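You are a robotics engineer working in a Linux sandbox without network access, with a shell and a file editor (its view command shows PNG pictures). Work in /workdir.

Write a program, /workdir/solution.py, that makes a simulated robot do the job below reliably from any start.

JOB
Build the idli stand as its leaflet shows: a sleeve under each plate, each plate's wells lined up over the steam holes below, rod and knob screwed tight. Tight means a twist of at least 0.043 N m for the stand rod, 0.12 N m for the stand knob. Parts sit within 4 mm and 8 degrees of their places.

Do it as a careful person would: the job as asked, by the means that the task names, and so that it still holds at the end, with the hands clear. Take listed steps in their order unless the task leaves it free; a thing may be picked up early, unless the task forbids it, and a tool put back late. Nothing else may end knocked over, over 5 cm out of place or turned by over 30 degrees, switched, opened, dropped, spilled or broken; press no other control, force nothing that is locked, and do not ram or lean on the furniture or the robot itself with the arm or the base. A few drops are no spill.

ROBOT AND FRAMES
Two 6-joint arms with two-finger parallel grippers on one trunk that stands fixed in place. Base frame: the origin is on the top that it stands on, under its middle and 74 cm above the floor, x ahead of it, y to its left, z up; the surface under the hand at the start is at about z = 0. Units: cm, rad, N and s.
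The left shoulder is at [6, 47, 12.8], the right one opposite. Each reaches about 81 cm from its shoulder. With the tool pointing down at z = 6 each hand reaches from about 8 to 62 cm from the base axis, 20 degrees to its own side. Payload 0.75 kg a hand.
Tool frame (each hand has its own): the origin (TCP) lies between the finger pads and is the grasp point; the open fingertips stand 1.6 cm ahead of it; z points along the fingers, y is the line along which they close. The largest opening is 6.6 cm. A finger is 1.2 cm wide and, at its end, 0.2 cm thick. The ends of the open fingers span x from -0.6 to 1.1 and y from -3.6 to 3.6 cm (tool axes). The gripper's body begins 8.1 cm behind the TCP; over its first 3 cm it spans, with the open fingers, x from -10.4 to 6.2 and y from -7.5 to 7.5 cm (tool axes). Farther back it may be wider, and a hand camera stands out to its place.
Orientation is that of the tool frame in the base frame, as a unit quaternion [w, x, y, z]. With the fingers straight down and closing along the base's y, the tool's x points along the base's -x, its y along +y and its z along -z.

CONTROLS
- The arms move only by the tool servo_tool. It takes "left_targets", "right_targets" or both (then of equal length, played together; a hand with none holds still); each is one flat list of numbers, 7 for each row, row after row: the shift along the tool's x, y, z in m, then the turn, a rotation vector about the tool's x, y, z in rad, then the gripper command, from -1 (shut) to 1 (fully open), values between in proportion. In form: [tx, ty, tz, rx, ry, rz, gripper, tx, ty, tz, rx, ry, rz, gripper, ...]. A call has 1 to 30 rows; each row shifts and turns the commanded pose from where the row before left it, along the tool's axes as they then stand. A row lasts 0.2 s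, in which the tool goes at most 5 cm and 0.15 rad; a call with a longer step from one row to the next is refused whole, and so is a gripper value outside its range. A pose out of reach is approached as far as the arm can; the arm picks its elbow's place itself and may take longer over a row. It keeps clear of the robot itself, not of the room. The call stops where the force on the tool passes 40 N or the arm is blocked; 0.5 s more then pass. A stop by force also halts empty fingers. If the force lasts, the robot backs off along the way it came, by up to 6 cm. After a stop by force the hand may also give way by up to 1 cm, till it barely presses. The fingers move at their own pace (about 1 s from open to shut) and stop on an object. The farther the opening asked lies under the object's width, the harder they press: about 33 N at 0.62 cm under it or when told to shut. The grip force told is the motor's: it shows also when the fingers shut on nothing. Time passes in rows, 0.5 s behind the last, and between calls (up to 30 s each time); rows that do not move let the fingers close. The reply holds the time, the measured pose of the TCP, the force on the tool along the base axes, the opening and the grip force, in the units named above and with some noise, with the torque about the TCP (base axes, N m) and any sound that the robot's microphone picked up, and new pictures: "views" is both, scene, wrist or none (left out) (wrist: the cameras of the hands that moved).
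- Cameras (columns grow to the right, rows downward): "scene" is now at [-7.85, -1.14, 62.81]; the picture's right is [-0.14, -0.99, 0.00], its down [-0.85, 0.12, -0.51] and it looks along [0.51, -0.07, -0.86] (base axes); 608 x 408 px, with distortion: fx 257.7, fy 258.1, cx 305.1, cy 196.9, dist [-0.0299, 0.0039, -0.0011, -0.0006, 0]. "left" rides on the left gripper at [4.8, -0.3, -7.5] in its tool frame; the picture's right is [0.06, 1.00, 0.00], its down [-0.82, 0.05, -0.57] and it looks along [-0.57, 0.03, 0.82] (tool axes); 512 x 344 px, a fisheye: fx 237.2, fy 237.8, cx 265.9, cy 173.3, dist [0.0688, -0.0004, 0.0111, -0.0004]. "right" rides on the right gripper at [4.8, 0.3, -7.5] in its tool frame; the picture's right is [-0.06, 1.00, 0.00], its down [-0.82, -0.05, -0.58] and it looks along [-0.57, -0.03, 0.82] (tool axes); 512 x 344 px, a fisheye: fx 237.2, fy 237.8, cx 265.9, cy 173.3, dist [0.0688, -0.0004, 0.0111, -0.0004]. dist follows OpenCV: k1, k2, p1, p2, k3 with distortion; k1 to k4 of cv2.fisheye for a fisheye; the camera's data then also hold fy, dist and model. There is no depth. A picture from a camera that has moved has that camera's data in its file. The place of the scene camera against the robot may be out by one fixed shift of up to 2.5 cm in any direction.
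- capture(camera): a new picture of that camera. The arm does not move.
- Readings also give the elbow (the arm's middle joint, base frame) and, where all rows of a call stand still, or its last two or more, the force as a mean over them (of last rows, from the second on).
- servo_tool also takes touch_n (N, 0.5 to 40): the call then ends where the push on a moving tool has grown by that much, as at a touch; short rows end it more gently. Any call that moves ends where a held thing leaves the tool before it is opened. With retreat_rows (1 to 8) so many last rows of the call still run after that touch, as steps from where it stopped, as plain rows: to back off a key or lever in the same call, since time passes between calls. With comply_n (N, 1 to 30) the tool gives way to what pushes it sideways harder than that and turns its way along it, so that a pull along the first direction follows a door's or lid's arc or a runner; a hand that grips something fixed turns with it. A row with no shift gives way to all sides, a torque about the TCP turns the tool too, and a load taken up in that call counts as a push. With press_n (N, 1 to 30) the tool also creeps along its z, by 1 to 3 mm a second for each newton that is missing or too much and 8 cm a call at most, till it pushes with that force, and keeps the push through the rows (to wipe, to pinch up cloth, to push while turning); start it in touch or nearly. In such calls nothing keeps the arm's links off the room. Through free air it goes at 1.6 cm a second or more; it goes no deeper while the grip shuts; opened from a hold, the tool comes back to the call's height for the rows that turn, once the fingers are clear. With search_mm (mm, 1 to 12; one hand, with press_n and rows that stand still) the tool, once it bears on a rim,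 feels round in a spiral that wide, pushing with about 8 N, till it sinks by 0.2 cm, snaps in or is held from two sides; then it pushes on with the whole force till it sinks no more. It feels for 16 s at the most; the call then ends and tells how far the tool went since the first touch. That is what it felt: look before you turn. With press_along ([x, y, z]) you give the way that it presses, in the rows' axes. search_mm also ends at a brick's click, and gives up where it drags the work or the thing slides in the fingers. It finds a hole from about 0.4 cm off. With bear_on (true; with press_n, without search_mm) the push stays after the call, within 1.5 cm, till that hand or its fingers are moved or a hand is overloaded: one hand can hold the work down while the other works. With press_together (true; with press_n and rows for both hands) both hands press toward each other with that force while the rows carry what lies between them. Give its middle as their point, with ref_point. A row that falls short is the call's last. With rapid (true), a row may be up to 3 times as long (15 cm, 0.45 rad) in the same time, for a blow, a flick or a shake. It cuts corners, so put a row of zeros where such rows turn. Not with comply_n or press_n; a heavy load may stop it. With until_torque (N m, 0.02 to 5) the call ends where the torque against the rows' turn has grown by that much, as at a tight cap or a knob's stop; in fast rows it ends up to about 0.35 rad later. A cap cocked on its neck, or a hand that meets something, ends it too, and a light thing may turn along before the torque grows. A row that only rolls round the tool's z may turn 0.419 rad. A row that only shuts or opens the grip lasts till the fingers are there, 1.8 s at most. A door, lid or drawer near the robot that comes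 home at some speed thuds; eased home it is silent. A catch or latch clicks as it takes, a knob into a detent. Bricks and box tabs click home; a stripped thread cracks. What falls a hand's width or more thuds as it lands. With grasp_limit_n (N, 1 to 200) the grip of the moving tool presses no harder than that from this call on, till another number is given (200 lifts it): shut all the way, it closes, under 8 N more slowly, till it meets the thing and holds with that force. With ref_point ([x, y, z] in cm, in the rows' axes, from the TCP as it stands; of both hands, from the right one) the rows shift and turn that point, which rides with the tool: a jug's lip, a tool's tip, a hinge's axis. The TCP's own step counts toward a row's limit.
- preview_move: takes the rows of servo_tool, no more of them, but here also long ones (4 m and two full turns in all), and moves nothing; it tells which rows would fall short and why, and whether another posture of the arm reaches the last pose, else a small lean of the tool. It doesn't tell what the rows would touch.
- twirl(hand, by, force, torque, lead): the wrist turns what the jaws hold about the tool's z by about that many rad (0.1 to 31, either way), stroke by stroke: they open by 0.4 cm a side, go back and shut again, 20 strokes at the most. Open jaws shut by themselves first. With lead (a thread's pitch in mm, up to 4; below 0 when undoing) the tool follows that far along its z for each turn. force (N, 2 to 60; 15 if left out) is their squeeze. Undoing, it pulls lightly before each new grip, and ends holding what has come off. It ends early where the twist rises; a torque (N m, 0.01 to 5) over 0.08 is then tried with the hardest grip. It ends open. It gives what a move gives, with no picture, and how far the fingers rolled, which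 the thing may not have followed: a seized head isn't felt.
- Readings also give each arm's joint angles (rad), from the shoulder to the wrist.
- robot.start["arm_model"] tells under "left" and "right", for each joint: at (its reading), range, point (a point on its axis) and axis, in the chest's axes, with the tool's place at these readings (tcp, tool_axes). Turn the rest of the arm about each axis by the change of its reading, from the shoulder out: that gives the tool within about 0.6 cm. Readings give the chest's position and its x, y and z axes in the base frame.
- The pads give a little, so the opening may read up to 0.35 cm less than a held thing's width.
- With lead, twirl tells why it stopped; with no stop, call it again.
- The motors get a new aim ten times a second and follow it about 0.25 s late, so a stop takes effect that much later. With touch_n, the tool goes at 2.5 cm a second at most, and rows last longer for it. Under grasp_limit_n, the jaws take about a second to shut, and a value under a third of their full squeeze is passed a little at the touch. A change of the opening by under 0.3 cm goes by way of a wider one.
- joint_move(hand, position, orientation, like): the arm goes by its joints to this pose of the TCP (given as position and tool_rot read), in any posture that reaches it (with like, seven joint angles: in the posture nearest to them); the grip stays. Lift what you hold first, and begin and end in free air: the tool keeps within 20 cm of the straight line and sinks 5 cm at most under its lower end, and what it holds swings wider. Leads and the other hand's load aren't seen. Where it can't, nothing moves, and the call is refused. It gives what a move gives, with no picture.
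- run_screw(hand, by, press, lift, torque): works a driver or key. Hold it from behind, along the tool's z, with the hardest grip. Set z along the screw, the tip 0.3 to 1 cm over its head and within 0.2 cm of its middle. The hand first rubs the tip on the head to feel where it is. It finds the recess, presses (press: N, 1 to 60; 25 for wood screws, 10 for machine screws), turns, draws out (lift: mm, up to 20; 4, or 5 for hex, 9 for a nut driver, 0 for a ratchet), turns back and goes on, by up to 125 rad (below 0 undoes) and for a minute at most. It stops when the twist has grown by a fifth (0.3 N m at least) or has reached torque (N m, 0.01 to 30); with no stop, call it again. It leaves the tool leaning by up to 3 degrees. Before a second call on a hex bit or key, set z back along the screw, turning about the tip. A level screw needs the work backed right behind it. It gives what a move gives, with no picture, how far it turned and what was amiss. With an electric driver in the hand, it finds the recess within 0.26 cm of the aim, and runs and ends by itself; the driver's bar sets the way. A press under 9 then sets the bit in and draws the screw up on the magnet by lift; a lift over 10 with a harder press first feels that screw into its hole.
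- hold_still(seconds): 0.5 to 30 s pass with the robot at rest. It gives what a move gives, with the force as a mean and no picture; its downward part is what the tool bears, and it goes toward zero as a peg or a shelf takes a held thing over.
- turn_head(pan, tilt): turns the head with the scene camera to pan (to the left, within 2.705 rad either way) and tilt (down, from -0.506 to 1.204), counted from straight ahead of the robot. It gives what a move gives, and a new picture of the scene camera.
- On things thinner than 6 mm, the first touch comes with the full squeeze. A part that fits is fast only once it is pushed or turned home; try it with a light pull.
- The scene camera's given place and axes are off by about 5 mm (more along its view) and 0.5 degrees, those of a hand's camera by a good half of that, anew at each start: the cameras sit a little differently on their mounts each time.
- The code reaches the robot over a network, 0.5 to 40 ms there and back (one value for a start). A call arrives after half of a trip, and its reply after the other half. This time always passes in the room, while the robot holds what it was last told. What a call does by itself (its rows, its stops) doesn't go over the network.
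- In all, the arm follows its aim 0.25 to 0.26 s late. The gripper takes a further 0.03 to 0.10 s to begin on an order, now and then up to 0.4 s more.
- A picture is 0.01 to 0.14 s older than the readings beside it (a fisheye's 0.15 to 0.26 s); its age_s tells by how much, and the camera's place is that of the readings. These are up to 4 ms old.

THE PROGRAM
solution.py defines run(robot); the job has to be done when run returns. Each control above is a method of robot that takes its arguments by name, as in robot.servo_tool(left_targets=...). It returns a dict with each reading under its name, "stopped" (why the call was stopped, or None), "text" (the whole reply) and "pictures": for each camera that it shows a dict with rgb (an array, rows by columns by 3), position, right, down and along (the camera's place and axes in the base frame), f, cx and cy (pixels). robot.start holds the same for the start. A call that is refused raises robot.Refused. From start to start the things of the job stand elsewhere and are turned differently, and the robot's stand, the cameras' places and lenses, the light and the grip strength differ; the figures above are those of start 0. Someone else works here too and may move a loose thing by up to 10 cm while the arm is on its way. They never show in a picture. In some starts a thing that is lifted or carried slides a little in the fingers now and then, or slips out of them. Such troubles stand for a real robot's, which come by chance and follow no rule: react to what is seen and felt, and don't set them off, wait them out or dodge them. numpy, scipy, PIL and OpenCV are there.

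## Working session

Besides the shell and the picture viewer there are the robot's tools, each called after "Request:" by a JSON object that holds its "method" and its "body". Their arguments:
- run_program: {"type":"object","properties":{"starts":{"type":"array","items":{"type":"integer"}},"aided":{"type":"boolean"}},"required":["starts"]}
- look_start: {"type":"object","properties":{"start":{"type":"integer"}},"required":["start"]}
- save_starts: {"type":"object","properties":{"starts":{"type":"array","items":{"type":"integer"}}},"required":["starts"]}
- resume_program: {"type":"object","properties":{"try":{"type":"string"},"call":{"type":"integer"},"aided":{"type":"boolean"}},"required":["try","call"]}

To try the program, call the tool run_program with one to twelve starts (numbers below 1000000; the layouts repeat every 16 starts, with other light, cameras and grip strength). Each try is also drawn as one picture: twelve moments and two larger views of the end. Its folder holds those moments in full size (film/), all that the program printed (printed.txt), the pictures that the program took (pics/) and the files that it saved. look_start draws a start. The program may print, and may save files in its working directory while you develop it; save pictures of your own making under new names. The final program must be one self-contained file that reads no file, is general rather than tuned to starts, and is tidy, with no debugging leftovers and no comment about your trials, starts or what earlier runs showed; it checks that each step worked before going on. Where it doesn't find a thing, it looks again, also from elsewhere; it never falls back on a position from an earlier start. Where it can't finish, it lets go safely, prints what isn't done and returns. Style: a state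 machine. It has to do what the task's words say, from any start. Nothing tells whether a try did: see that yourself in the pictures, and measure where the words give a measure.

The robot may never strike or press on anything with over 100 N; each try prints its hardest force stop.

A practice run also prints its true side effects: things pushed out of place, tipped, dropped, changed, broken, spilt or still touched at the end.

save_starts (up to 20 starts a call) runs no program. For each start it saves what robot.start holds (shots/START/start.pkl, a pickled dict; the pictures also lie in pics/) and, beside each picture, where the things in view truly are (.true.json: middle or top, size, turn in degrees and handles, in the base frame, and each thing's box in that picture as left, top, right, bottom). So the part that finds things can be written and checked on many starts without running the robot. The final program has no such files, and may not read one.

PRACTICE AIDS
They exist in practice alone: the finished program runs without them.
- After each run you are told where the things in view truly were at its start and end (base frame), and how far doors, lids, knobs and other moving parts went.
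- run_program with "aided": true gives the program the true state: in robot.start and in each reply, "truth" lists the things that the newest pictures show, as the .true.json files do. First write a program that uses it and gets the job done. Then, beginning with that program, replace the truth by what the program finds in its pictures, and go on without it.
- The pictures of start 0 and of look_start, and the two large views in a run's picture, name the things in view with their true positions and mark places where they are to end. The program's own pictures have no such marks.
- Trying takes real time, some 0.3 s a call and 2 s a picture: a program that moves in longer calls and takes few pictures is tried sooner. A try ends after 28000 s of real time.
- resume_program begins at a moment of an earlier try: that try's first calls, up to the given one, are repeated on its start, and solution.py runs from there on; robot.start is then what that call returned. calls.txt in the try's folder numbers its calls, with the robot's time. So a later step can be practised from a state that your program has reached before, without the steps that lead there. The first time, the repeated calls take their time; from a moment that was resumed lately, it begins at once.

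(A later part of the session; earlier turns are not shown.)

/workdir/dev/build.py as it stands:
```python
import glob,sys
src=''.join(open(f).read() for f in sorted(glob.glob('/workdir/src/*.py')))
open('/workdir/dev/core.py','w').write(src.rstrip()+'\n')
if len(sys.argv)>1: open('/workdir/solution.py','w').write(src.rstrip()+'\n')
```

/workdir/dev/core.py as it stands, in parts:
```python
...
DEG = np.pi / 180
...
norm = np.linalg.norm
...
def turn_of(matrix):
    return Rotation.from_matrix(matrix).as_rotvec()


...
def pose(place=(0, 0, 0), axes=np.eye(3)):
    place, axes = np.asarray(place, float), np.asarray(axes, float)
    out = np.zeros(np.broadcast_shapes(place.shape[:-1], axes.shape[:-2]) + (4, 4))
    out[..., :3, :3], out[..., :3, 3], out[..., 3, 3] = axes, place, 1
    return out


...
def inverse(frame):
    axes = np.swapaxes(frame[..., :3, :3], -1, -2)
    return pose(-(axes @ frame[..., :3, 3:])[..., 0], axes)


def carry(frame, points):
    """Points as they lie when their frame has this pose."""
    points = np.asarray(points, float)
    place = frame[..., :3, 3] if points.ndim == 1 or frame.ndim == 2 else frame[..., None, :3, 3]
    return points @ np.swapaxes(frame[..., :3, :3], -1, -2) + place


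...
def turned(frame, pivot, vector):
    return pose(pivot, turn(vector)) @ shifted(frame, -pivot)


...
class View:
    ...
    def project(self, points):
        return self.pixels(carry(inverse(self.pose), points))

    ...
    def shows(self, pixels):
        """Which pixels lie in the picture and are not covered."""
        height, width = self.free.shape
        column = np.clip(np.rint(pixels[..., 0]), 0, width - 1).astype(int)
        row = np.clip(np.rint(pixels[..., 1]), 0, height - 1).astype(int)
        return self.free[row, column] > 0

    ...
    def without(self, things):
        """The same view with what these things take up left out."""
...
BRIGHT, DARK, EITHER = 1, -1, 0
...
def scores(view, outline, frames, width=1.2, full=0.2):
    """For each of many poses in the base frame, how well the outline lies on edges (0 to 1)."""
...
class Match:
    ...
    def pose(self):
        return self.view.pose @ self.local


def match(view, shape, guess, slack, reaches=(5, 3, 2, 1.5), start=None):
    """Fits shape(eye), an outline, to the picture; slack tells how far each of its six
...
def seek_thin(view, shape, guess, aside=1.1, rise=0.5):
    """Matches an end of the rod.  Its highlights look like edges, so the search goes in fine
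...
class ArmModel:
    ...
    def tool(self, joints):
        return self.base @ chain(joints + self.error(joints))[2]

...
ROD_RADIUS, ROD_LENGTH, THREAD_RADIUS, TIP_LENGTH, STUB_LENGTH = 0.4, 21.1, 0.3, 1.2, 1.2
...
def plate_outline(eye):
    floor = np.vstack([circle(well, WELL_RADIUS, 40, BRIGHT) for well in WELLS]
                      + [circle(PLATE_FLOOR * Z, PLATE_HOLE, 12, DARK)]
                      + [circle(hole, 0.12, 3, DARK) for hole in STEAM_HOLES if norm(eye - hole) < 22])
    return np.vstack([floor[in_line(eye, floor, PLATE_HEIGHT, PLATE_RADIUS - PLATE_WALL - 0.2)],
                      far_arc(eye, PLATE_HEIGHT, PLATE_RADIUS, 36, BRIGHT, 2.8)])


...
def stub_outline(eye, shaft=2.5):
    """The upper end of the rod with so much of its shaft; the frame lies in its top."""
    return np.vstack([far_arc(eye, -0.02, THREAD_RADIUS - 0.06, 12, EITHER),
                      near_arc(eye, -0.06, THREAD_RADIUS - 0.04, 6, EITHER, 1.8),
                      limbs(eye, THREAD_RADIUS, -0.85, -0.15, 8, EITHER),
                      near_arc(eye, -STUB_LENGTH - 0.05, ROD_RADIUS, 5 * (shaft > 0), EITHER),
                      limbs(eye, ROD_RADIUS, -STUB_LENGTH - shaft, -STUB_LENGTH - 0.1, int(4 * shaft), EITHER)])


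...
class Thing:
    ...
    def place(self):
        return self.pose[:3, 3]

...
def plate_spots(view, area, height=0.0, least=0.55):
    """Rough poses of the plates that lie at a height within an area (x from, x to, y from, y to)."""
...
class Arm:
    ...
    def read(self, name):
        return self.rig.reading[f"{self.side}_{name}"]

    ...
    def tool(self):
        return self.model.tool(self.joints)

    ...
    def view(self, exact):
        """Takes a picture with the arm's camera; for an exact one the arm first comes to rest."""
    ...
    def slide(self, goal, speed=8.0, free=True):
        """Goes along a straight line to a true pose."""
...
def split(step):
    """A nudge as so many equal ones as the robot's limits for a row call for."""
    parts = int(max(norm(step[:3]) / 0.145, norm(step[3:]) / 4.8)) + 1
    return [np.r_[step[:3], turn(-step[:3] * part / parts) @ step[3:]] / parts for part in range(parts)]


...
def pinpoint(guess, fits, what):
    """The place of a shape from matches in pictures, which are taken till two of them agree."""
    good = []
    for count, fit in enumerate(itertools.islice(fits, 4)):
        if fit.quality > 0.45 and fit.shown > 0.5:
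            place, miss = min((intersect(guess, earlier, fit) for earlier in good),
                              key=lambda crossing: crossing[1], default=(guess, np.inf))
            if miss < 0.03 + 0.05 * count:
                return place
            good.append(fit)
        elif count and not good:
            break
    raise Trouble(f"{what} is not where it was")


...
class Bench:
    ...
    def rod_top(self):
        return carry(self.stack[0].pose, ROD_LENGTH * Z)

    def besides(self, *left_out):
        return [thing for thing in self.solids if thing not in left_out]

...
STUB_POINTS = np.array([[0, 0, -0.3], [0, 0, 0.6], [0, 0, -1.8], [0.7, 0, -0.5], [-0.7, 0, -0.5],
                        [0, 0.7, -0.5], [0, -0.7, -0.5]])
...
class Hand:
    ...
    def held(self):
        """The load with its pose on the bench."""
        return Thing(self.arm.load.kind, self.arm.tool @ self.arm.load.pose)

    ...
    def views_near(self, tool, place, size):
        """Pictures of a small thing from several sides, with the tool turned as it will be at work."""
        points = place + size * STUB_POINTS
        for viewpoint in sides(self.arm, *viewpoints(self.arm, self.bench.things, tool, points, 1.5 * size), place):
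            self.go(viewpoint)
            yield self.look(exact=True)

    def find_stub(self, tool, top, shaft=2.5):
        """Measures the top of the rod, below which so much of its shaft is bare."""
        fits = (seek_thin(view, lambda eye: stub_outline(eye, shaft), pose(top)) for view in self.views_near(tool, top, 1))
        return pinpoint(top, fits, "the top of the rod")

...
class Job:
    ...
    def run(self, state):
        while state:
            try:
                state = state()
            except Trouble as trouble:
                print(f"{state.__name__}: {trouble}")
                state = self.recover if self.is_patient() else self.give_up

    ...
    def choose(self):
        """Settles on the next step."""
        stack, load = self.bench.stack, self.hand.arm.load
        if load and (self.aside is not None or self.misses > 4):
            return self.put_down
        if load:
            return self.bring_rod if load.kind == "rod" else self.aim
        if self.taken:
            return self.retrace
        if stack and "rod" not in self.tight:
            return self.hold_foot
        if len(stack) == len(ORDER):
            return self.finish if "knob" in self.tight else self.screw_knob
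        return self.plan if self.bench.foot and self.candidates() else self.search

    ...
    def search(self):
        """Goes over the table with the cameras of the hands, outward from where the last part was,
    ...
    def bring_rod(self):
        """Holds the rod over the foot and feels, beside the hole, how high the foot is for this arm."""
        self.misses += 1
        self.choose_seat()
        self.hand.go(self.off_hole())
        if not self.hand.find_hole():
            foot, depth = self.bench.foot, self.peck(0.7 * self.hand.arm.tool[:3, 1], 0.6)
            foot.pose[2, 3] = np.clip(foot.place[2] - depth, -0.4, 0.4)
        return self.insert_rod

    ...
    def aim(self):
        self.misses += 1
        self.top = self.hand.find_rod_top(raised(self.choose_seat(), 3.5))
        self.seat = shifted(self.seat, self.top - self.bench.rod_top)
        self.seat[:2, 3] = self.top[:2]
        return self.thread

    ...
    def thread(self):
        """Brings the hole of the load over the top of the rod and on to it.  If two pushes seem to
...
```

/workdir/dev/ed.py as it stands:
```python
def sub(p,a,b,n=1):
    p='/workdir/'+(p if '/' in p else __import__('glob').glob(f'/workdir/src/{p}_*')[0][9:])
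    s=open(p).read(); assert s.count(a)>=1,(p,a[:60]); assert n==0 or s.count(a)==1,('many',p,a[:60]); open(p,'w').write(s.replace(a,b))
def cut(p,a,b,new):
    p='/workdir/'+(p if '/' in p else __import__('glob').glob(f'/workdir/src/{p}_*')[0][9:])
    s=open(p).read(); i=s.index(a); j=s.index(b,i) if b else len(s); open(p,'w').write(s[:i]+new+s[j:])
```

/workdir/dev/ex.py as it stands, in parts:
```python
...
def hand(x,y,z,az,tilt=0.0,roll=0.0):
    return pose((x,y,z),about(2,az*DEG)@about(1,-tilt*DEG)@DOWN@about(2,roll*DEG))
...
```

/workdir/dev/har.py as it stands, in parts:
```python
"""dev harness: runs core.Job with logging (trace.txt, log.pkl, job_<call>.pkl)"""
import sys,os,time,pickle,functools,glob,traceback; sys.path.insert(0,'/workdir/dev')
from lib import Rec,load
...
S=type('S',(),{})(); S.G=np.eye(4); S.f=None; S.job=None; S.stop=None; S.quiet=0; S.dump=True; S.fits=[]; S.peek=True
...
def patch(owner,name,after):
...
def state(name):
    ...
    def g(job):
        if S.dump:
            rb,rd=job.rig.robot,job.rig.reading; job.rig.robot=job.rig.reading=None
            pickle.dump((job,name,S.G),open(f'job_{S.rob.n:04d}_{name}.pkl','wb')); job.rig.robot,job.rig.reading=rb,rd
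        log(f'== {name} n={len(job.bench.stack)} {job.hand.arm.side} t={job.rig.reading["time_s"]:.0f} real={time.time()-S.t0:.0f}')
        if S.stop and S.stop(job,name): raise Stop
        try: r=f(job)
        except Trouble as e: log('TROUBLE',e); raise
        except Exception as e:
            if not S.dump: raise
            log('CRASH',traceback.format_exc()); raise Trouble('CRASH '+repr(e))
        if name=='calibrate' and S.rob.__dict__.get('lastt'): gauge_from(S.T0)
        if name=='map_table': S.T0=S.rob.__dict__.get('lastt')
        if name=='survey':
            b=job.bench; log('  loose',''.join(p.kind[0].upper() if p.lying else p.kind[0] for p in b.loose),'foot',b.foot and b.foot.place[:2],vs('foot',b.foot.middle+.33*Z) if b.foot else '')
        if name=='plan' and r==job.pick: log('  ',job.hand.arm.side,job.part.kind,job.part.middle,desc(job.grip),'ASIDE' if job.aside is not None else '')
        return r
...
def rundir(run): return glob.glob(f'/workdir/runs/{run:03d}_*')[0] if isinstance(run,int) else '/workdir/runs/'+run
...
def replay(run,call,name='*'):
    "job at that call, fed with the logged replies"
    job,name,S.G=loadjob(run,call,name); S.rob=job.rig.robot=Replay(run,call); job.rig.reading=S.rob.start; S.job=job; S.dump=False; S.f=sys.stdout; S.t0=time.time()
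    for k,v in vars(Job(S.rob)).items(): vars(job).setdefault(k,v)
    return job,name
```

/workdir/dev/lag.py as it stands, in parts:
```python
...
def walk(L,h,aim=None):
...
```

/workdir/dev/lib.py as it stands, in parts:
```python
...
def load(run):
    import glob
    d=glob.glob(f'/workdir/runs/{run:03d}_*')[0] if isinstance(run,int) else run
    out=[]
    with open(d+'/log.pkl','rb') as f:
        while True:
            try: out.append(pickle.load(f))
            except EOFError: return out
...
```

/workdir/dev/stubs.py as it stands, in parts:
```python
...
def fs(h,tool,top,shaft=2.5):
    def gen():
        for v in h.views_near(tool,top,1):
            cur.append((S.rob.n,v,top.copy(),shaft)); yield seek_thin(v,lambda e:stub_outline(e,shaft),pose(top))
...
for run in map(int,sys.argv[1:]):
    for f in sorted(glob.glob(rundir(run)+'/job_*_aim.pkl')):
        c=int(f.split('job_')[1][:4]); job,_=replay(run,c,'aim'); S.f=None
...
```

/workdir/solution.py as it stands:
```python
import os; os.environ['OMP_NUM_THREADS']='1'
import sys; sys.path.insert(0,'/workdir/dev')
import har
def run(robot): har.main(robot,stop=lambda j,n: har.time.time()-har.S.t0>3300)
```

```bash
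cd /workdir && sed -n '/    def sees/,/    def /p' dev/core.py; cat > /tmp/t.py <<'F'
import sys; sys.path.insert(0,'/workdir/dev')
from har import *
def go(r,h,tool,margin=2.5):
    t=h.arm.tool; print(S.rob.n,'miss',t[:3,3]-tool[:3,3],(turn_of(t[:3,:3]@tool[:3,:3].T)/DEG).round(1))
patch(Hand,'go',go)
def lk(r,h,exact=False): print('   hold',h.arm.load.pose[:3,3],'shown',r.shows(r.project(h.bench.rod_top+STUB_POINTS)).astype(int))
patch(Hand,'look',lk)
for c in (504,513,522):
    job,_=replay(39,c,'aim'); S.f=None; print('hold',job.hand.arm.load.pose[:3,3])
    try: job.aim()
    except Trouble: pass
F
OMP_NUM_THREADS=1 python3 /tmp/t.py
```

```text
    def sees(self, tools, points, size):
        """From which tool poses the camera shows all these points of a thing of this size."""
        eye = self.model.mount[:3, 3]
        rays = carry(inverse(tools), points) - eye
        reach, rays = norm(rays, axis=-1, keepdims=True), unit(rays)
        local = rays @ self.model.mount[:3, :3]
        framed = (local[..., 2] > 0.64) & (abs(local[..., 1]) < 0.56)
        middles, radii = self.balls[:-len(PALM_BALLS), :3] - eye, self.balls[:-len(PALM_BALLS), 3]
        nearest = np.clip(rays @ middles.T, 0, reach)[..., None] * rays[..., None, :]
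        shown = (framed & (norm(nearest - middles, axis=-1) > radii).all(-1)).all(-1)
        eyes = carry(tools[shown], eye)
        lines = np.linspace(points[0] + size * unit(eyes - points[0]), eyes, 24)
        shown[shown] = np.minimum(self.gaps(lines), self.beside(lines)).min(0) > 0.2 if len(eyes) else False
        return shown

    def route(self, goal, margin):
hold [0.98 6.7  3.64]
506 miss [-0.56 -0.11 -2.06] [ 2.2  0.2 -0.5]
   hold [0.98 6.7  3.65] shown [0 0 1 0 0 1 0]
508 miss [-0.61  0.14 -1.44] [ 1.7  0.2 -0.6]
   hold [0.99 6.69 3.64] shown [0 0 0 0 0 0 0]
hold [0.99 6.69 3.64]
514 miss [-0.07 -0.17 -1.05] [ 1.2  0.1 -0.2]
   hold [1.   6.69 3.63] shown [0 0 1 0 1 1 0]
517 miss [ 0.08  0.02 -1.11] [1.3 0.5 0.1]
   hold [1.   6.7  3.64] shown [1 1 1 1 1 1 1]
hold [0.99 6.7  3.64]
523 miss [ 0.   -0.13 -0.69] [0.9 0.  0.1]
   hold [1.   6.69 3.63] shown [1 0 1 0 1 1 0]
526 miss [ 0.03  0.13 -0.47] [0.7 0.2 0. ]
   hold [1.   6.7  3.63] shown [1 1 1 1 1 1 1]
528 miss [-0.01  0.07  0.3 ] [-0.3 -0.2 -0.2]
   hold [1.   6.69 3.63] shown [1 0 1 1 1 1 1]
```

```bash
cd /workdir && cat > /tmp/e.py <<'F'
import sys; sys.path.insert(0,'/workdir/dev')
from ed import *
sub('40','ROD_RADIUS, 5 * (shaft > 0), EITHER)','ROD_RADIUS, 7 * (shaft > 0), EITHER)')
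sub('65','''        if fit.quality > 0.45 and fit.shown > 0.5:
            place, miss''','''        if fit.quality > 0.4 and fit.shown > 0.5:
            place, miss''')
sub('65','''        elif count and not good:
            break
''','')
sub('75','''            self.go(viewpoint)
''','''            self.go(viewpoint)
            if norm((self.arm.tool - viewpoint)[:3, 3]) > 0.7:
                with contextlib.suppress(Trouble):
                    self.arm.slide(viewpoint)
''')
F
grep -ln "def pinpoint" src/*; python3 /tmp/e.py; python3 dev/build.py; cat > /tmp/t.py <<'F'
import sys; sys.path.insert(0,'/workdir/dev')
from har import *
M=[]
def go(r,h,tool,margin=2.5):
    if sys._getframe(2).f_code.co_name=='views_near': M.append(round(norm((h.arm.tool-tool)[:3,3]),1))
patch(Hand,'go',go)
for f in sorted(glob.glob(rundir(39)+'/job_*_aim.pkl')):
    job,_=replay(39,int(f.split('job_')[1][:4]),'aim'); S.f=None; M.append('|')
    try: job.aim()
    except BaseException: pass
print(*M)
F
OMP_NUM_THREADS=1 python3 /tmp/t.py; grep "slide.*miss" runs/039*/trace.txt | awk '{print}' | grep -c .
```

```text
src/65_plans.py
| 0.8 | 0.2 0.3 0.2 | 0.5 0.2 | 0.8 | 1.5 | 1.0 | 0.5 0.4 | 1.7 | 0.5 0.3 | 0.5 0.3 0.1 | 0.9 | 2.1 | 1.1 | 0.7 | 0.3 0.5 | 0.3 0.3
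193
```

```bash
cd /workdir && cat > /tmp/e.py <<'F'
import sys; sys.path.insert(0,'/workdir/dev')
from ed import *
sub('80','''            except Trouble as trouble:
                print''','''            except (Trouble, ValueError) as trouble:     # the latter comes from a fit that degenerates
                print''')
F
python3 /tmp/e.py; python3 dev/build.py x; cat > dev/lint.py <<'F'
import ast,re,builtins
src=open('/workdir/solution.py').read(); tree=ast.parse(src); words=re.findall(r'[A-Za-z_]\w*',src)
from collections import Counter; C=Counter(words); names=set()
for n in ast.walk(tree):
    if isinstance(n,(ast.FunctionDef,ast.ClassDef)): names.add(n.name)
    elif isinstance(n,ast.Name) and isinstance(n.ctx,ast.Store): names.add(n.id)
    elif isinstance(n,ast.Attribute) and isinstance(n.ctx,ast.Store): names.add(n.attr)
    elif isinstance(n,(ast.Import,ast.ImportFrom)): names|={(a.asname or a.name).split('.')[0] for a in n.names}
    elif isinstance(n,ast.arg): names.add(n.arg)
print('once:',[n for n in names if C[n]==1])
print('undefined:',{n.id for n in ast.walk(tree) if isinstance(n,ast.Name) and isinstance(n.ctx,ast.Load) and n.id not in names and not hasattr(builtins,n.id)})
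for f in ast.walk(tree):
    if isinstance(f,ast.FunctionDef):
        st={n.id for n in ast.walk(f) if isinstance(n,ast.Name) and isinstance(n.ctx,ast.Store)}|{a.arg for a in f.args.args}; ld={n.id for n in ast.walk(f) if isinstance(n,ast.Name) and isinstance(n.ctx,ast.Load)}
        if st-ld-{'_','self'}: print('unused in',f.name,st-ld-{'_','self'})
L=src.split('\n'); print('lines',len(L),'over 120:',[i+1 for i,l in enumerate(L) if len(l)>120])
print([l.strip() for l in L if re.search(r'\b(trial|earlier run|start \d|debug|TODO|layout|truth)',l,re.I)])
F
python3 dev/lint.py; sed -n 1,32p solution.py; python3 -c "import solution"
```

```text
once: ['JOINT_SIGN']
undefined: {'trouble', 'refusal'}
unused in board_outline {'eye'}
unused in leaflet_outline {'eye'}
unused in plan {'price'}
lines 2502 over 120: [798, 907, 960, 1496, 1780, 1794, 1825, 1832, 2149, 2311, 2368]
[]
"""Builds the idli stand: foot, rod, six times a sleeve and a plate, then the knob.

The readings of the arms are off by several degrees, so the program first fits a model of both
arms and all cameras to its pictures of the plates.  A state machine then takes the parts one by
one: it looks, grips, measures the part in the fingers against its place, fits it and checks it.
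Lengths are in cm and angles in rad; a pose is a 4 x 4 matrix.
"""
import contextlib
import copy
import itertools
from collections import Counter, defaultdict
from dataclasses import dataclass
from functools import partial

import cv2
import numpy as np
from scipy.ndimage import map_coordinates
from scipy.optimize import least_squares
from scipy.sparse.csgraph import dijkstra
from scipy.spatial.distance import cdist
from scipy.spatial.transform import Rotation
from scipy.stats import qmc


class Trouble(Exception):
    """A step did not go as planned."""


# ---------------------------------------------------------------------------------- geometry

X, Y, Z = np.eye(3)
DEG = np.pi / 180
```

```bash
cd /workdir && grep -n "JOINT_SIGN" -B2 -A1 solution.py; for n in 798 907 960 1496 1780 1794 1825 1832 2149 2311 2368; do sed -n "${n}p" solution.py; done; grep -n "for price, part, way" solution.py; grep -n "def board_outline\|def leaflet_outline" solution.py
```

```text
417-WRIST_TO_TOOL = about(1, -np.pi / 2) @ DOWN
418-SHOULDER = {"left": np.array([6, 47, 12.8]), "right": np.array([6, -47, 12.8])}
419:JOINT_SIGN = {"left": np.array([-1, 1, 1, -1, 1, -1]), "right": np.ones(6)}
420-JOINT_LOW = np.array([-2.9, -1.7, 0.42, -2.6, 0.2, -2.9])
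    fits = [match(view, plate_outline, guess, slack, (8, 5, 3, 2, 1.5, 1.5)) for guess in plate_spots(view, area, height)]
        spots = [spot for height in (0, guess.place[2] + 0.6) for spot in plate_spots(view, around(guess.middle, 14), height, 0.4)]
    return match(view, lambda eye: outline, guesses[scores(view, outline, guesses, 2).argmax()], [0.005] * 3 + [0.5] * 3)
    cost = room.cost(np.array([tools, raised(tools, 7)])).max(0) + 20 / gap + 0.05 * norm(rests[:, :3, 3] - part.place, axis=1)
            fit = max((seek_thin(view, partial(tip_outline, shaft=1.5), turned(rod, pad, swing * arm.tool[:3, 1]), 0.4, 1.8)
        hold = holds[scores(view, plate_outline(carry(inverse(self.held.pose), view.eye)), arm.tool @ holds, 3).argmax()]
        fits = (seek_thin(view, lambda eye: stub_outline(eye, shaft), pose(top)) for view in self.views_near(tool, top, 1))
        top = self.find_stub(tool, bench.rod_top, np.clip(bench.rod_top[2] - STUB_LENGTH - below.place[2] - 2.9, 0, 2.5))
                    clear = view.without([thing for thing in bench.solids if not thing.small and thing.kind != "holder"])
            options += [(price, hand, shift) for price, shift in zip(np.where(clear | (lengths == 0), cost, np.inf), shifts)]
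        """Looks whether the load has gone on.  The knob goes only a little way, and is measured against the top plate."""
2202:        for price, part, way in sorted(tries, key=lambda entry: entry[0]):
582:def board_outline(eye):
593:def leaflet_outline(eye):
```

```bash
cd /workdir && cat > /tmp/e.py <<'F'
import sys,glob; sys.path.insert(0,'/workdir/dev')
def sub(a,b):
    fs=[f for f in glob.glob('/workdir/src/*.py') if a in open(f).read()]; assert len(fs)==1,(a,fs)
    s=open(fs[0]).read(); assert s.count(a)==1,a; open(fs[0],'w').write(s.replace(a,b))
sub('JOINT_SIGN = {"left": np.array([-1, 1, 1, -1, 1, -1]), "right": np.ones(6)}\n','')
sub('(8, 5, 3, 2, 1.5, 1.5)) for guess in plate_spots(view, area, height)]','(8, 5, 3, 2, 1.5, 1.5))\n            for guess in plate_spots(view, area, height)]')
sub('spots = [spot for height in (0, guess.place[2] + 0.6) for spot in','spots = [spot for height in (0, guess.place[2] + 0.6)\n                 for spot in')
sub('    return match(view, lambda eye: outline, guesses[scores(view, outline, guesses, 2).argmax()], [0.005] * 3 + [0.5] * 3)','    best = guesses[scores(view, outline, guesses, 2).argmax()]\n    return match(view, lambda eye: outline, best, [0.005] * 3 + [0.5] * 3)')
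sub('.max(0) + 20 / gap + 0.05 * norm(rests[:, :3, 3] - part.place, axis=1)','.max(0) + 20 / gap\n    cost += 0.05 * norm(rests[:, :3, 3] - part.place, axis=1)')
sub('''            fit = max((seek_thin(view, partial(tip_outline, shaft=1.5), turned(rod, pad, swing * arm.tool[:3, 1]), 0.4, 1.8)
                       for swing in np.array([0, -3, 3, -6, 6]) * DEG), key=lambda fit: fit.quality * fit.shown)''','''            guesses = [turned(rod, pad, swing * DEG * arm.tool[:3, 1]) for swing in (0, -3, 3, -6, 6)]
            fit = max((seek_thin(view, partial(tip_outline, shaft=1.5), guess, 0.4, 1.8) for guess in guesses),
                      key=lambda fit: fit.quality * fit.shown)''')
sub('''        hold = holds[scores(view, plate_outline(carry(inverse(self.held.pose), view.eye)), arm.tool @ holds, 3).argmax()]''','''        outline = plate_outline(carry(inverse(self.held.pose), view.eye))
        hold = holds[scores(view, outline, arm.tool @ holds, 3).argmax()]''')
sub('''        fits = (seek_thin(view, lambda eye: stub_outline(eye, shaft), pose(top)) for view in self.views_near(tool, top, 1))
''','''        shape = partial(stub_outline, shaft=shaft)
        fits = (seek_thin(view, shape, pose(top)) for view in self.views_near(tool, top, 1))
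''')
sub('''        top = self.find_stub(tool, bench.rod_top, np.clip(bench.rod_top[2] - STUB_LENGTH - below.place[2] - 2.9, 0, 2.5))''','''        bare = bench.rod_top[2] - STUB_LENGTH - below.place[2] - 2.9
        top = self.find_stub(tool, bench.rod_top, np.clip(bare, 0, 2.5))''')
sub('''                    clear = view.without([thing for thing in bench.solids if not thing.small and thing.kind != "holder"])''','''                    clear = view.without([thing for thing in bench.besides(bench.holder) if not thing.small])''')
sub('''            options += [(price, hand, shift) for price, shift in zip(np.where(clear | (lengths == 0), cost, np.inf), shifts)]''','''            cost = np.where(clear | (lengths == 0), cost, np.inf)
            options += [(price, hand, shift) for price, shift in zip(cost, shifts)]''')
sub('''"""Looks whether the load has gone on.  The knob goes only a little way, and is measured against the top plate."""''','''"""Looks whether the load has gone on.  The knob goes only a little way, so it is measured
        against the top plate."""''')
sub('for price, part, way in sorted(tries','for _, part, way in sorted(tries')
F
python3 /tmp/e.py && grep -n "JOINT_SIGN" dev/*.py | head -3; python3 dev/build.py x && python3 dev/lint.py && sed -n 1,12p /dev/null; sed -n '/^def free_rests/,/^def /p' solution.py; cat > /tmp/t.py <<'F'
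import sys; sys.path.insert(0,'/workdir/dev')
from har import *
for run,c,n in ((39,2,'map_table'),(39,55,'insert_rod'),(39,564,'aim')):
    job,_=replay(run,c,n); S.f=None; r=getattr(job,n)(); print(n,'->',r.__name__,S.rob.n)
for n in ('hold_foot',):
    f=glob.glob(rundir(39)+f'/job_*_{n}.pkl')[0]; job,_=replay(39,int(f.split('job_')[1][:4]),n); S.f=None; print(n,getattr(job,n)().__name__)
f=sorted(glob.glob(rundir(39)+f'/job_*_thread.pkl'))[1]; job,_=replay(39,int(f.split('job_')[1][:4]),'thread'); S.f=None; print(job.thread().__name__)
F
OMP_NUM_THREADS=1 python3 /tmp/t.py; cp solution.py dev/final_a.py
```

```text
dev/core.py:419:JOINT_SIGN = {"left": np.array([-1, 1, 1, -1, 1, -1]), "right": np.ones(6)}
dev/lag.py:13:        if h+'_position' in r: out.append((i,solve_chain(aim),np.array(r[h+'_joint angles'])[[0,1,3,4,5,6]]*JOINT_SIGN[h],r,nm,kw))
dev/tcal.py:5:def joints(r,h): return np.array(r[h+'_joint angles'])[[0,1,3,4,5,6]]*JOINT_SIGN[h]
once: []
undefined: {'refusal', 'trouble'}
unused in board_outline {'eye'}
unused in leaflet_outline {'eye'}
lines 2511 over 120: []
[]
def free_rests(arm, part, grip, things):
    """Poses on the open table, the best first, in which an arm can put down a part that it holds
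    in this grip.  A part that stands on its head is laid on its side."""
    flips = (np.pi / 2, -np.pi / 2) if part.pose[2, 2] < -0.7 else (0,)
    own = inverse(part.frame) @ turned(part.pose, part.middle, np.outer(flips, grip[:3, 1]))
    spots = grid_points((10, 45, -40, 41), 5) + Thing(part.kind, own[0]).depth * Z
    rests = (pose(spots.reshape(-1, 1, 1, 3), about(2, AZIMUTHS[::2, None])) @ own).reshape(-1, 4, 4)
    room, balls = Room(arm, things, HANDLING[part.kind].release), np.array(PART_BALLS[part.kind])
    gap = room.gaps(carry(rests, balls[:, :3])).min(-1)
    rests, gap = rests[gap > 3], gap[gap > 3]
    tools = rests @ inverse(part.pose) @ grip
    cost = room.cost(np.array([tools, raised(tools, 7)])).max(0) + 20 / gap
    cost += 0.05 * norm(rests[:, :3, 3] - part.place, axis=1)
    return rests[cost.argsort()[:min(np.isfinite(cost).sum(), 16)]]


def fit_costs(arm, kind, holds, seats, entry, things):
map_table -> calibrate 4
insert_rod -> release 72
aim -> thread 569
hold_foot screw_rod
lower
```

Request:
{"method": "run_program", "body": {"starts": [18]}}

```text
start 18: the program ran to its end; ended at 877 s after 586 calls; force stops 0; side effects: none; picture: runs/040_start18/film.png
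truly, at the start (base frame, cm): idli stand foot middle [28.1, -0.1, 0.9], turned -104.0 degrees; spacer sleeve middle [42.2, 9.8, 1.4], turned 154.0 degrees; idli plate middle [31.0, 16.7, 1.2], turned -89.0 degrees; spacer sleeve middle [21.7, -12.7, 1.4], turned -112.0 degrees; idli plate middle [31.7, -26.0, 1.2], turned -53.0 degrees; spacer sleeve middle [46.4, -19.8, 1.4], turned 149.0 degrees; idli plate middle [32.9, 34.2, 1.2], turned 108.0 degrees; spacer sleeve middle [17.1, 0.0, 1.4], turned 172.0 degrees; idli plate middle [30.9, -49.0, 1.2], turned -56.0 degrees; spacer sleeve middle [44.2, -15.2, 1.0], turned -179.0 degrees; idli plate middle [55.0, 30.2, 1.2], turned 173.0 degrees; spacer sleeve middle [50.0, 2.0, 1.4], turned -1.0 degrees; idli plate middle [52.1, -34.6, 1.2], turned 8.0 degrees; stand rod middle [41.5, 3.4, 11.6], turned -88.0 degrees; stand knob middle [11.4, -12.0, 1.6], turned -156.0 degrees; sleeve holder middle [42.0, -3.7, 2.0], turned -88.0 degrees
truly, at the end (base frame, cm): idli stand foot middle [27.3, 3.6, 0.9], turned -121.0 degrees; idli plate middle [27.4, 3.6, 4.6], turned -89.0 degrees; idli plate middle [27.4, 3.5, 7.7], turned -149.0 degrees; idli plate middle [27.3, 3.6, 10.8], turned 151.0 degrees; idli plate middle [27.3, 3.5, 20.1], turned 92.0 degrees; idli plate middle [27.3, 3.7, 13.9], turned 91.0 degrees; idli plate middle [27.3, 3.5, 17.0], turned 32.0 degrees; stand knob middle [27.3, 3.6, 22.2], turned 113.0 degrees
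pick: the sleeve is not where it was
The idli stand is built.
```

View /workdir/runs/040_start18/film.png

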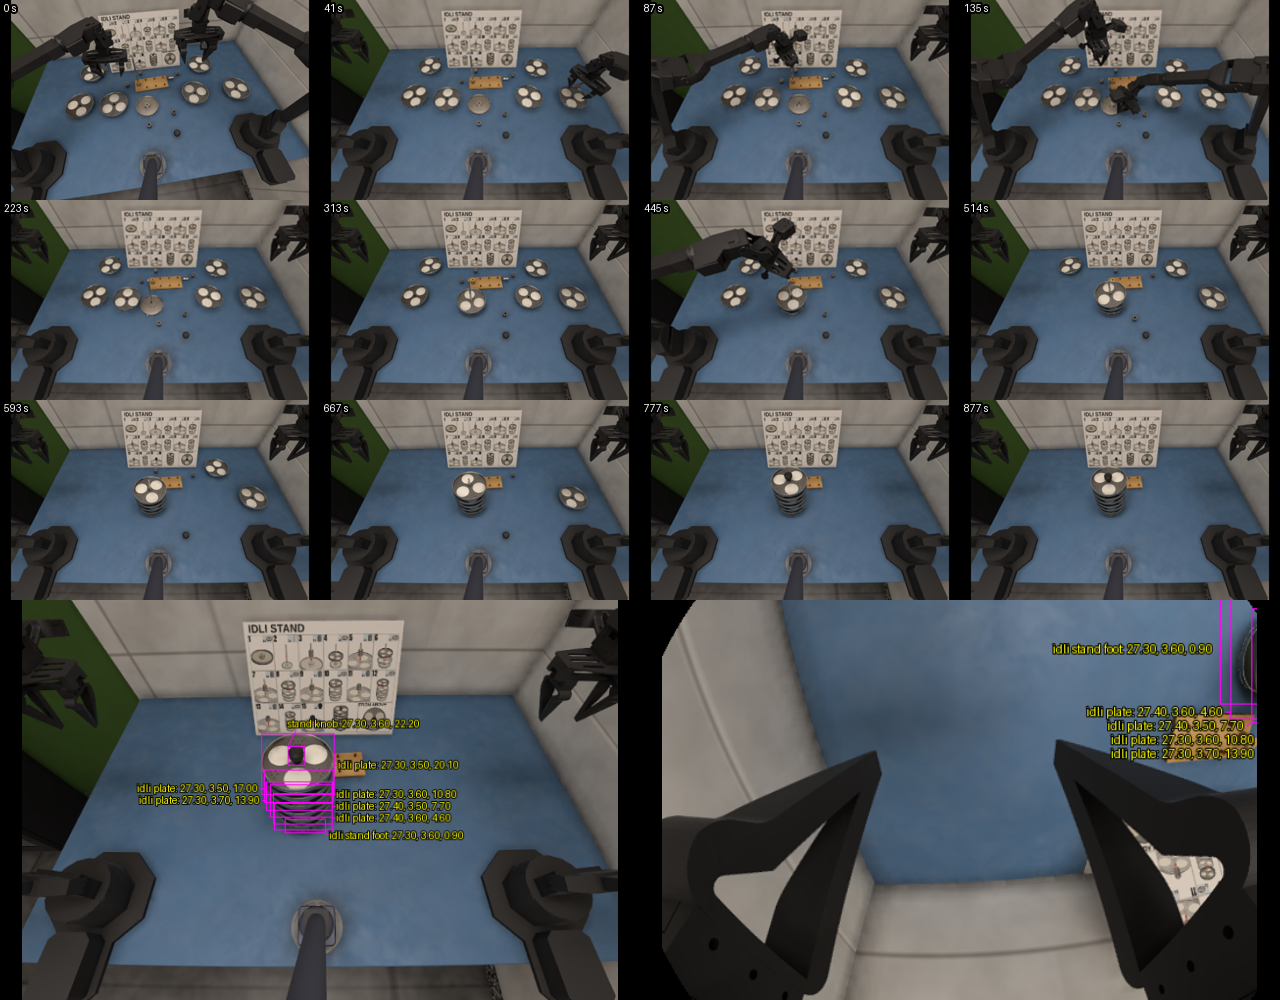

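```bash
cd /workdir; cat runs/040_start18/printed.txt | tail -5; tail -3 runs/040_start18/calls.txt
```

```text
pick: the sleeve is not where it was
The idli stand is built.
584 876.2 s servo_tool
585 877.1 s servo_tool
586 877.1 s capture
```

```bash
cd /workdir && ls -la --time-style=full-iso runs/040_start18 | head; ls -la --time-style=full-iso runs/040_start18/pics | sed -n '4p;5p;$p'; stat -c '%w %z %n' runs/04*_* runs/039* runs/038* runs/040_start18/film.png runs/039_start19/film.png runs/039_start19/trace.txt runs/040_start18/calls.txt; nproc; uptime; ps aux --sort=-%cpu | head -5
```

```text
total 1428
drwxr-xr-x  4 agent agent    4096 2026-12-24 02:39:15.137210869 +0000 .
drwxr-xr-x 59 agent agent    4096 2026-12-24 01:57:20.269118952 +0000 ..
-rw-r--r--  1 agent agent   13076 1970-01-01 00:00:00.000000000 +0000 calls.txt
drwxr-xr-x  2 agent agent    4096 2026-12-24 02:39:15.085210867 +0000 film
-rw-r--r--  1 agent agent 1291912 1970-01-01 00:00:00.000000000 +0000 film.png
drwxr-xr-x  2 agent agent   12288 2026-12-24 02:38:30.850333384 +0000 pics
-rw-r--r--  1 agent agent      62 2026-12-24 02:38:31.285209266 +0000 printed.txt
-rw-r--r--  1 agent agent  122338 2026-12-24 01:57:20.276265152 +0000 solution.py
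-rw-r--r-- 1 agent agent    271 1970-01-01 00:00:00.000000000 +0000 000_left.json
-rw-r--r-- 1 agent agent 287230 1970-01-01 00:00:00.000000000 +0000 000_left.png
-rw-r--r-- 1 agent agent 289156 1970-01-01 00:00:00.000000000 +0000 633_scene.png
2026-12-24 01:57:20.269118952 +0000 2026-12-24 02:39:15.137210869 +0000 runs/040_start18
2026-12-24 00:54:10.860980452 +0000 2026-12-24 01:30:58.629061144 +0000 runs/039_start19
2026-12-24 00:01:46.876865542 +0000 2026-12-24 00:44:07.944958416 +0000 runs/038_start81
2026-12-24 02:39:15.081210866 +0000 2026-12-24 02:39:15.081210866 +0000 runs/040_start18/film.png
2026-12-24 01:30:58.345061134 +0000 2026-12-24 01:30:58.349061134 +0000 runs/039_start19/film.png
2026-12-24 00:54:12.121193724 +0000 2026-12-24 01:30:10.221574771 +0000 runs/039_start19/trace.txt
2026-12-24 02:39:15.085210867 +0000 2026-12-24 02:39:15.085210867 +0000 runs/040_start18/calls.txt
2
 02:40:53 up 16:46,  0 users,  load average: 0.01, 0.02, 0.00
USER       PID %CPU %MEM    VSZ   RSS TTY      STAT START   TIME COMMAND
root      8039  0.2  0.0      0     0 ?        I    Dec23   0:30 [kdamond.0]
root         1  0.2  0.3  67564 14788 ?        S<Ll Dec23   2:20 /process_api --firecracker-init --addr 0.0.0.0:2024 --max-ws-buffer-size 32768 --block-local-connections --log-vsock-port 5002 --control-vsock-port 5001 --listen-vsock-port 2024 --tcp-readiness-only --auth-required
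root      9116  0.0  0.0      0     0 ?        I    01:50   0:00 [kworker/1:2-virtio_vsock]
```

```bash
cd /workdir && for r in 031 032 034 036; do echo == $r; grep -h -B7 "TROUBLE.*\(left the tool\|not in the fingers\|where it should be\)" runs/${r}_*/trace.txt | cut -c1-170 | grep -v "seek\|refit" | head -24; done; python3 - <<'F'
import sys; sys.path.insert(0,'/workdir/dev')
from har import *
for run in (34,36):
    L=load(rundir(run))
    for i,e in enumerate(L):
        r=e[2]
        if r.get('stopped') and 'left the tool' in r['stopped']:
            a=e[1]; side='left' if 'left_targets' in a else 'right'; print(run,i,r['stopped'][:100],'rows',len(a[side+'_targets'])//7,'from',[x[2][side+'_position'] for x in L[:i] if side+'_position' in x[2]][-1],'at',r[side+'_position'],r.get('heard'))
        if i>500: break
F
```

```text
== 031
 213     slide l z 6.4 miss [ 0.03 -0.29 -0.17] [-0.1 -0.3 -0.4] F [0.4, 0.8, 1.8]
 214     inspect plate [28.86 20.85  1.17] | true [29.2, 21.0, 1.2] err [ 0.03 -0.08 -0.03] yaw -90.0 tilt 0
 215     slide l z 4.6 miss [-0.06 -0.19  0.04] [-0.  -0.  -0.4] F [0.6, 0.0, 1.0]
 216     slide l z 3.4 miss [ 0.02 -0.17  0.02] [-0.1  0.1 -0.1] F [-0.7, 1.0, 3.0]
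 218     slide l z 10.4 miss [ 0.04  0.25 -0.02] [ 0.4 -0.3 -0.6] F [0.5, -0.3, -2.5]
 219 TROUBLE the plate is not in the fingers
--
 361     slide l z 6.4 miss [-0.29 -0.38 -0.18] [-0.3  0.1 -0.4] F [-0.3, 0.1, 1.1]
 362     inspect plate [24.83 39.18  1.2 ] | true [25.3, 39.4, 1.2] err [-0.   -0.13 -0.  ] yaw -17.0 tilt 0
 363     slide l z 4.6 miss [ 0.06 -0.09 -0.02] [ 0.   0.3 -0.1] F [0.9, 0.8, 1.9]
 364     slide l z 3.4 miss [ 0.04 -0.1   0.04] [0.  0.3 0.1] F [0.6, 0.0, 1.2]
 366     slide l z 10.4 miss [-0.12  0.08 -0.07] [ 0.2 -0.2 -0.5] F [0.6, 0.8, -3.1]
 367 TROUBLE the plate is not in the fingers
--
 373     slide l z 6.4 miss [-0.02 -0.1   0.14] [-0.2  0.  -0.3] F [-0.3, 0.6, 2.3]
 374     inspect plate [25.36 40.62  1.18] | true [25.9, 40.8, 1.2] err [-0.07 -0.09 -0.02] yaw -32.0 tilt 0
 375     slide l z 4.6 miss [-0.06 -0.11 -0.09] [-0.3  0.  -0.4] F [-0.2, 0.4, 1.5]
 376     slide l z 3.4 miss [ 0.06 -0.1  -0.05] [-0.1 -0.3  0.5] F [0.8, 0.4, 2.6]
 378     slide l z 10.3 miss [-0.15  0.22  0.02] [ 0.3  0.2 -0.4] F [0.2, 0.6, -3.0]
 379 TROUBLE the plate is not in the fingers
--
 529     slide r z 6.4 miss [-0.2   0.78 -0.16] [ 0.5 -0.2  1.2] F [-0.3, 0.5, 1.1]
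 530     inspect plate [ 48.3  -31.13   1.21] | true [48.3, -31.2, 1.2] err [0.08 0.04 0.01] yaw 93.0 tilt 0
 531     slide r z 4.6 miss [ 0.01  0.44 -0.1 ] [ 0.5 -0.3  0.5] F [0.2, 0.4, 1.6]
== 032
 503     slide r z 3.3 miss [0.   0.09 0.01] [ 0.3 -0.   0.2] F [0.2, 0.8, 4.1]
 505     slide r z 10.3 miss [-0.1   0.   -0.11] [ 0.  -0.3 -0.3] F [0.5, 0.4, -3.3]
 506     held plate [ 22.79 -59.71   7.69] tilt 2.1 yaw 47.8 w 0.00 | true [22.1, -60.0, 7.8] err [ 0.    0.01 -0.11] yaw -73.0 tilt 2
 506 == choose n=12 right t=779 real=1914
 506 == aim n=12 right t=779 real=1914
 506     seat az105 t30 fall 0.0
 507 TROUBLE the right arm stopped: stopped in row 14 (right hand): the held thing left the tool; the commanded pose is now the measured one
== 034
 313     slide r z 2.2 miss [-0.04 -0.01  0.1 ] [-0.2 -0.1  0.1] F [0.7, 1.5, 1.0]
 315     slide r z 9.3 miss [-0.08 -0.15 -0.1 ] [-0.3  0.1 -0.1] F [-0.3, -0.6, -4.0]
 316     held sleeve [ 12.65 -31.48   8.29] tilt 0.3 yaw 29.9 w 2.04 
 316 == choose n=7 right t=493 real=975
 316 == aim n=7 right t=493 real=975
 316     seat az90 t35 fall 0.8
 318 TROUBLE the right arm stopped: stopped in row 1 (right hand): the held thing left the tool; the commanded pose is now the measured one
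== 036
 424     slide r z 3.5 miss [ 0.04  0.09 -0.01] [ 0.  -0.1  0.1] F [-0.3, 0.7, 3.1]
 426     slide r z 10.4 miss [-0.19 -0.17 -0.36] [-0.   0.8 -0.2] F [0.4, 0.6, -4.1]
 427     held plate [ 51.91 -46.27   7.56] tilt 1.9 yaw 54.1 w 0.00 | true [52.4, -46.5, 7.5] err [-0.01  0.14  0.06] yaw 54.0 tilt 2
 427 == choose n=10 right t=635 real=1341
 427 == aim n=10 right t=635 real=1341
 427     seat az45 t29 fall 0.0
 429 TROUBLE the right arm stopped: stopped in row 10 (right hand): the held thing left the tool; the commanded pose is now the measured one
34 318 stopped in row 1 (right hand): the held thing left the tool; the commanded pose is now the measured  rows 8 from [22.56, -21.36, 16.89] at [22.68, -21.05, 17.12] None
36 395 stopped in row 10 (right hand): the held thing left the tool; the commanded pose is now the measured rows 20 from [42.77, -44.94, 22.91] at [35.85, -29.95, 26.49] None
```

```bash
cd /workdir; wc -l solution.py; cat dev/go.sh; cmp solution.py dev/final_a.py && echo same
```

```text
2510 solution.py
#!/bin/bash
# go.sh "args for har.main"  -> writes the dev solution.py
cd /workdir; python3 dev/build.py
cat > solution.py <<F
import os; os.environ['OMP_NUM_THREADS']='1'
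import sys; sys.path.insert(0,'/workdir/dev')
import har
def run(robot): har.main(robot,$1)
F
same
```

```bash
cd /workdir; dev/go.sh "stop=lambda j,n: har.time.time()-har.S.t0>3300"; cat solution.py
```

```text
import os; os.environ['OMP_NUM_THREADS']='1'
import sys; sys.path.insert(0,'/workdir/dev')
import har
def run(robot): har.main(robot,stop=lambda j,n: har.time.time()-har.S.t0>3300)
```

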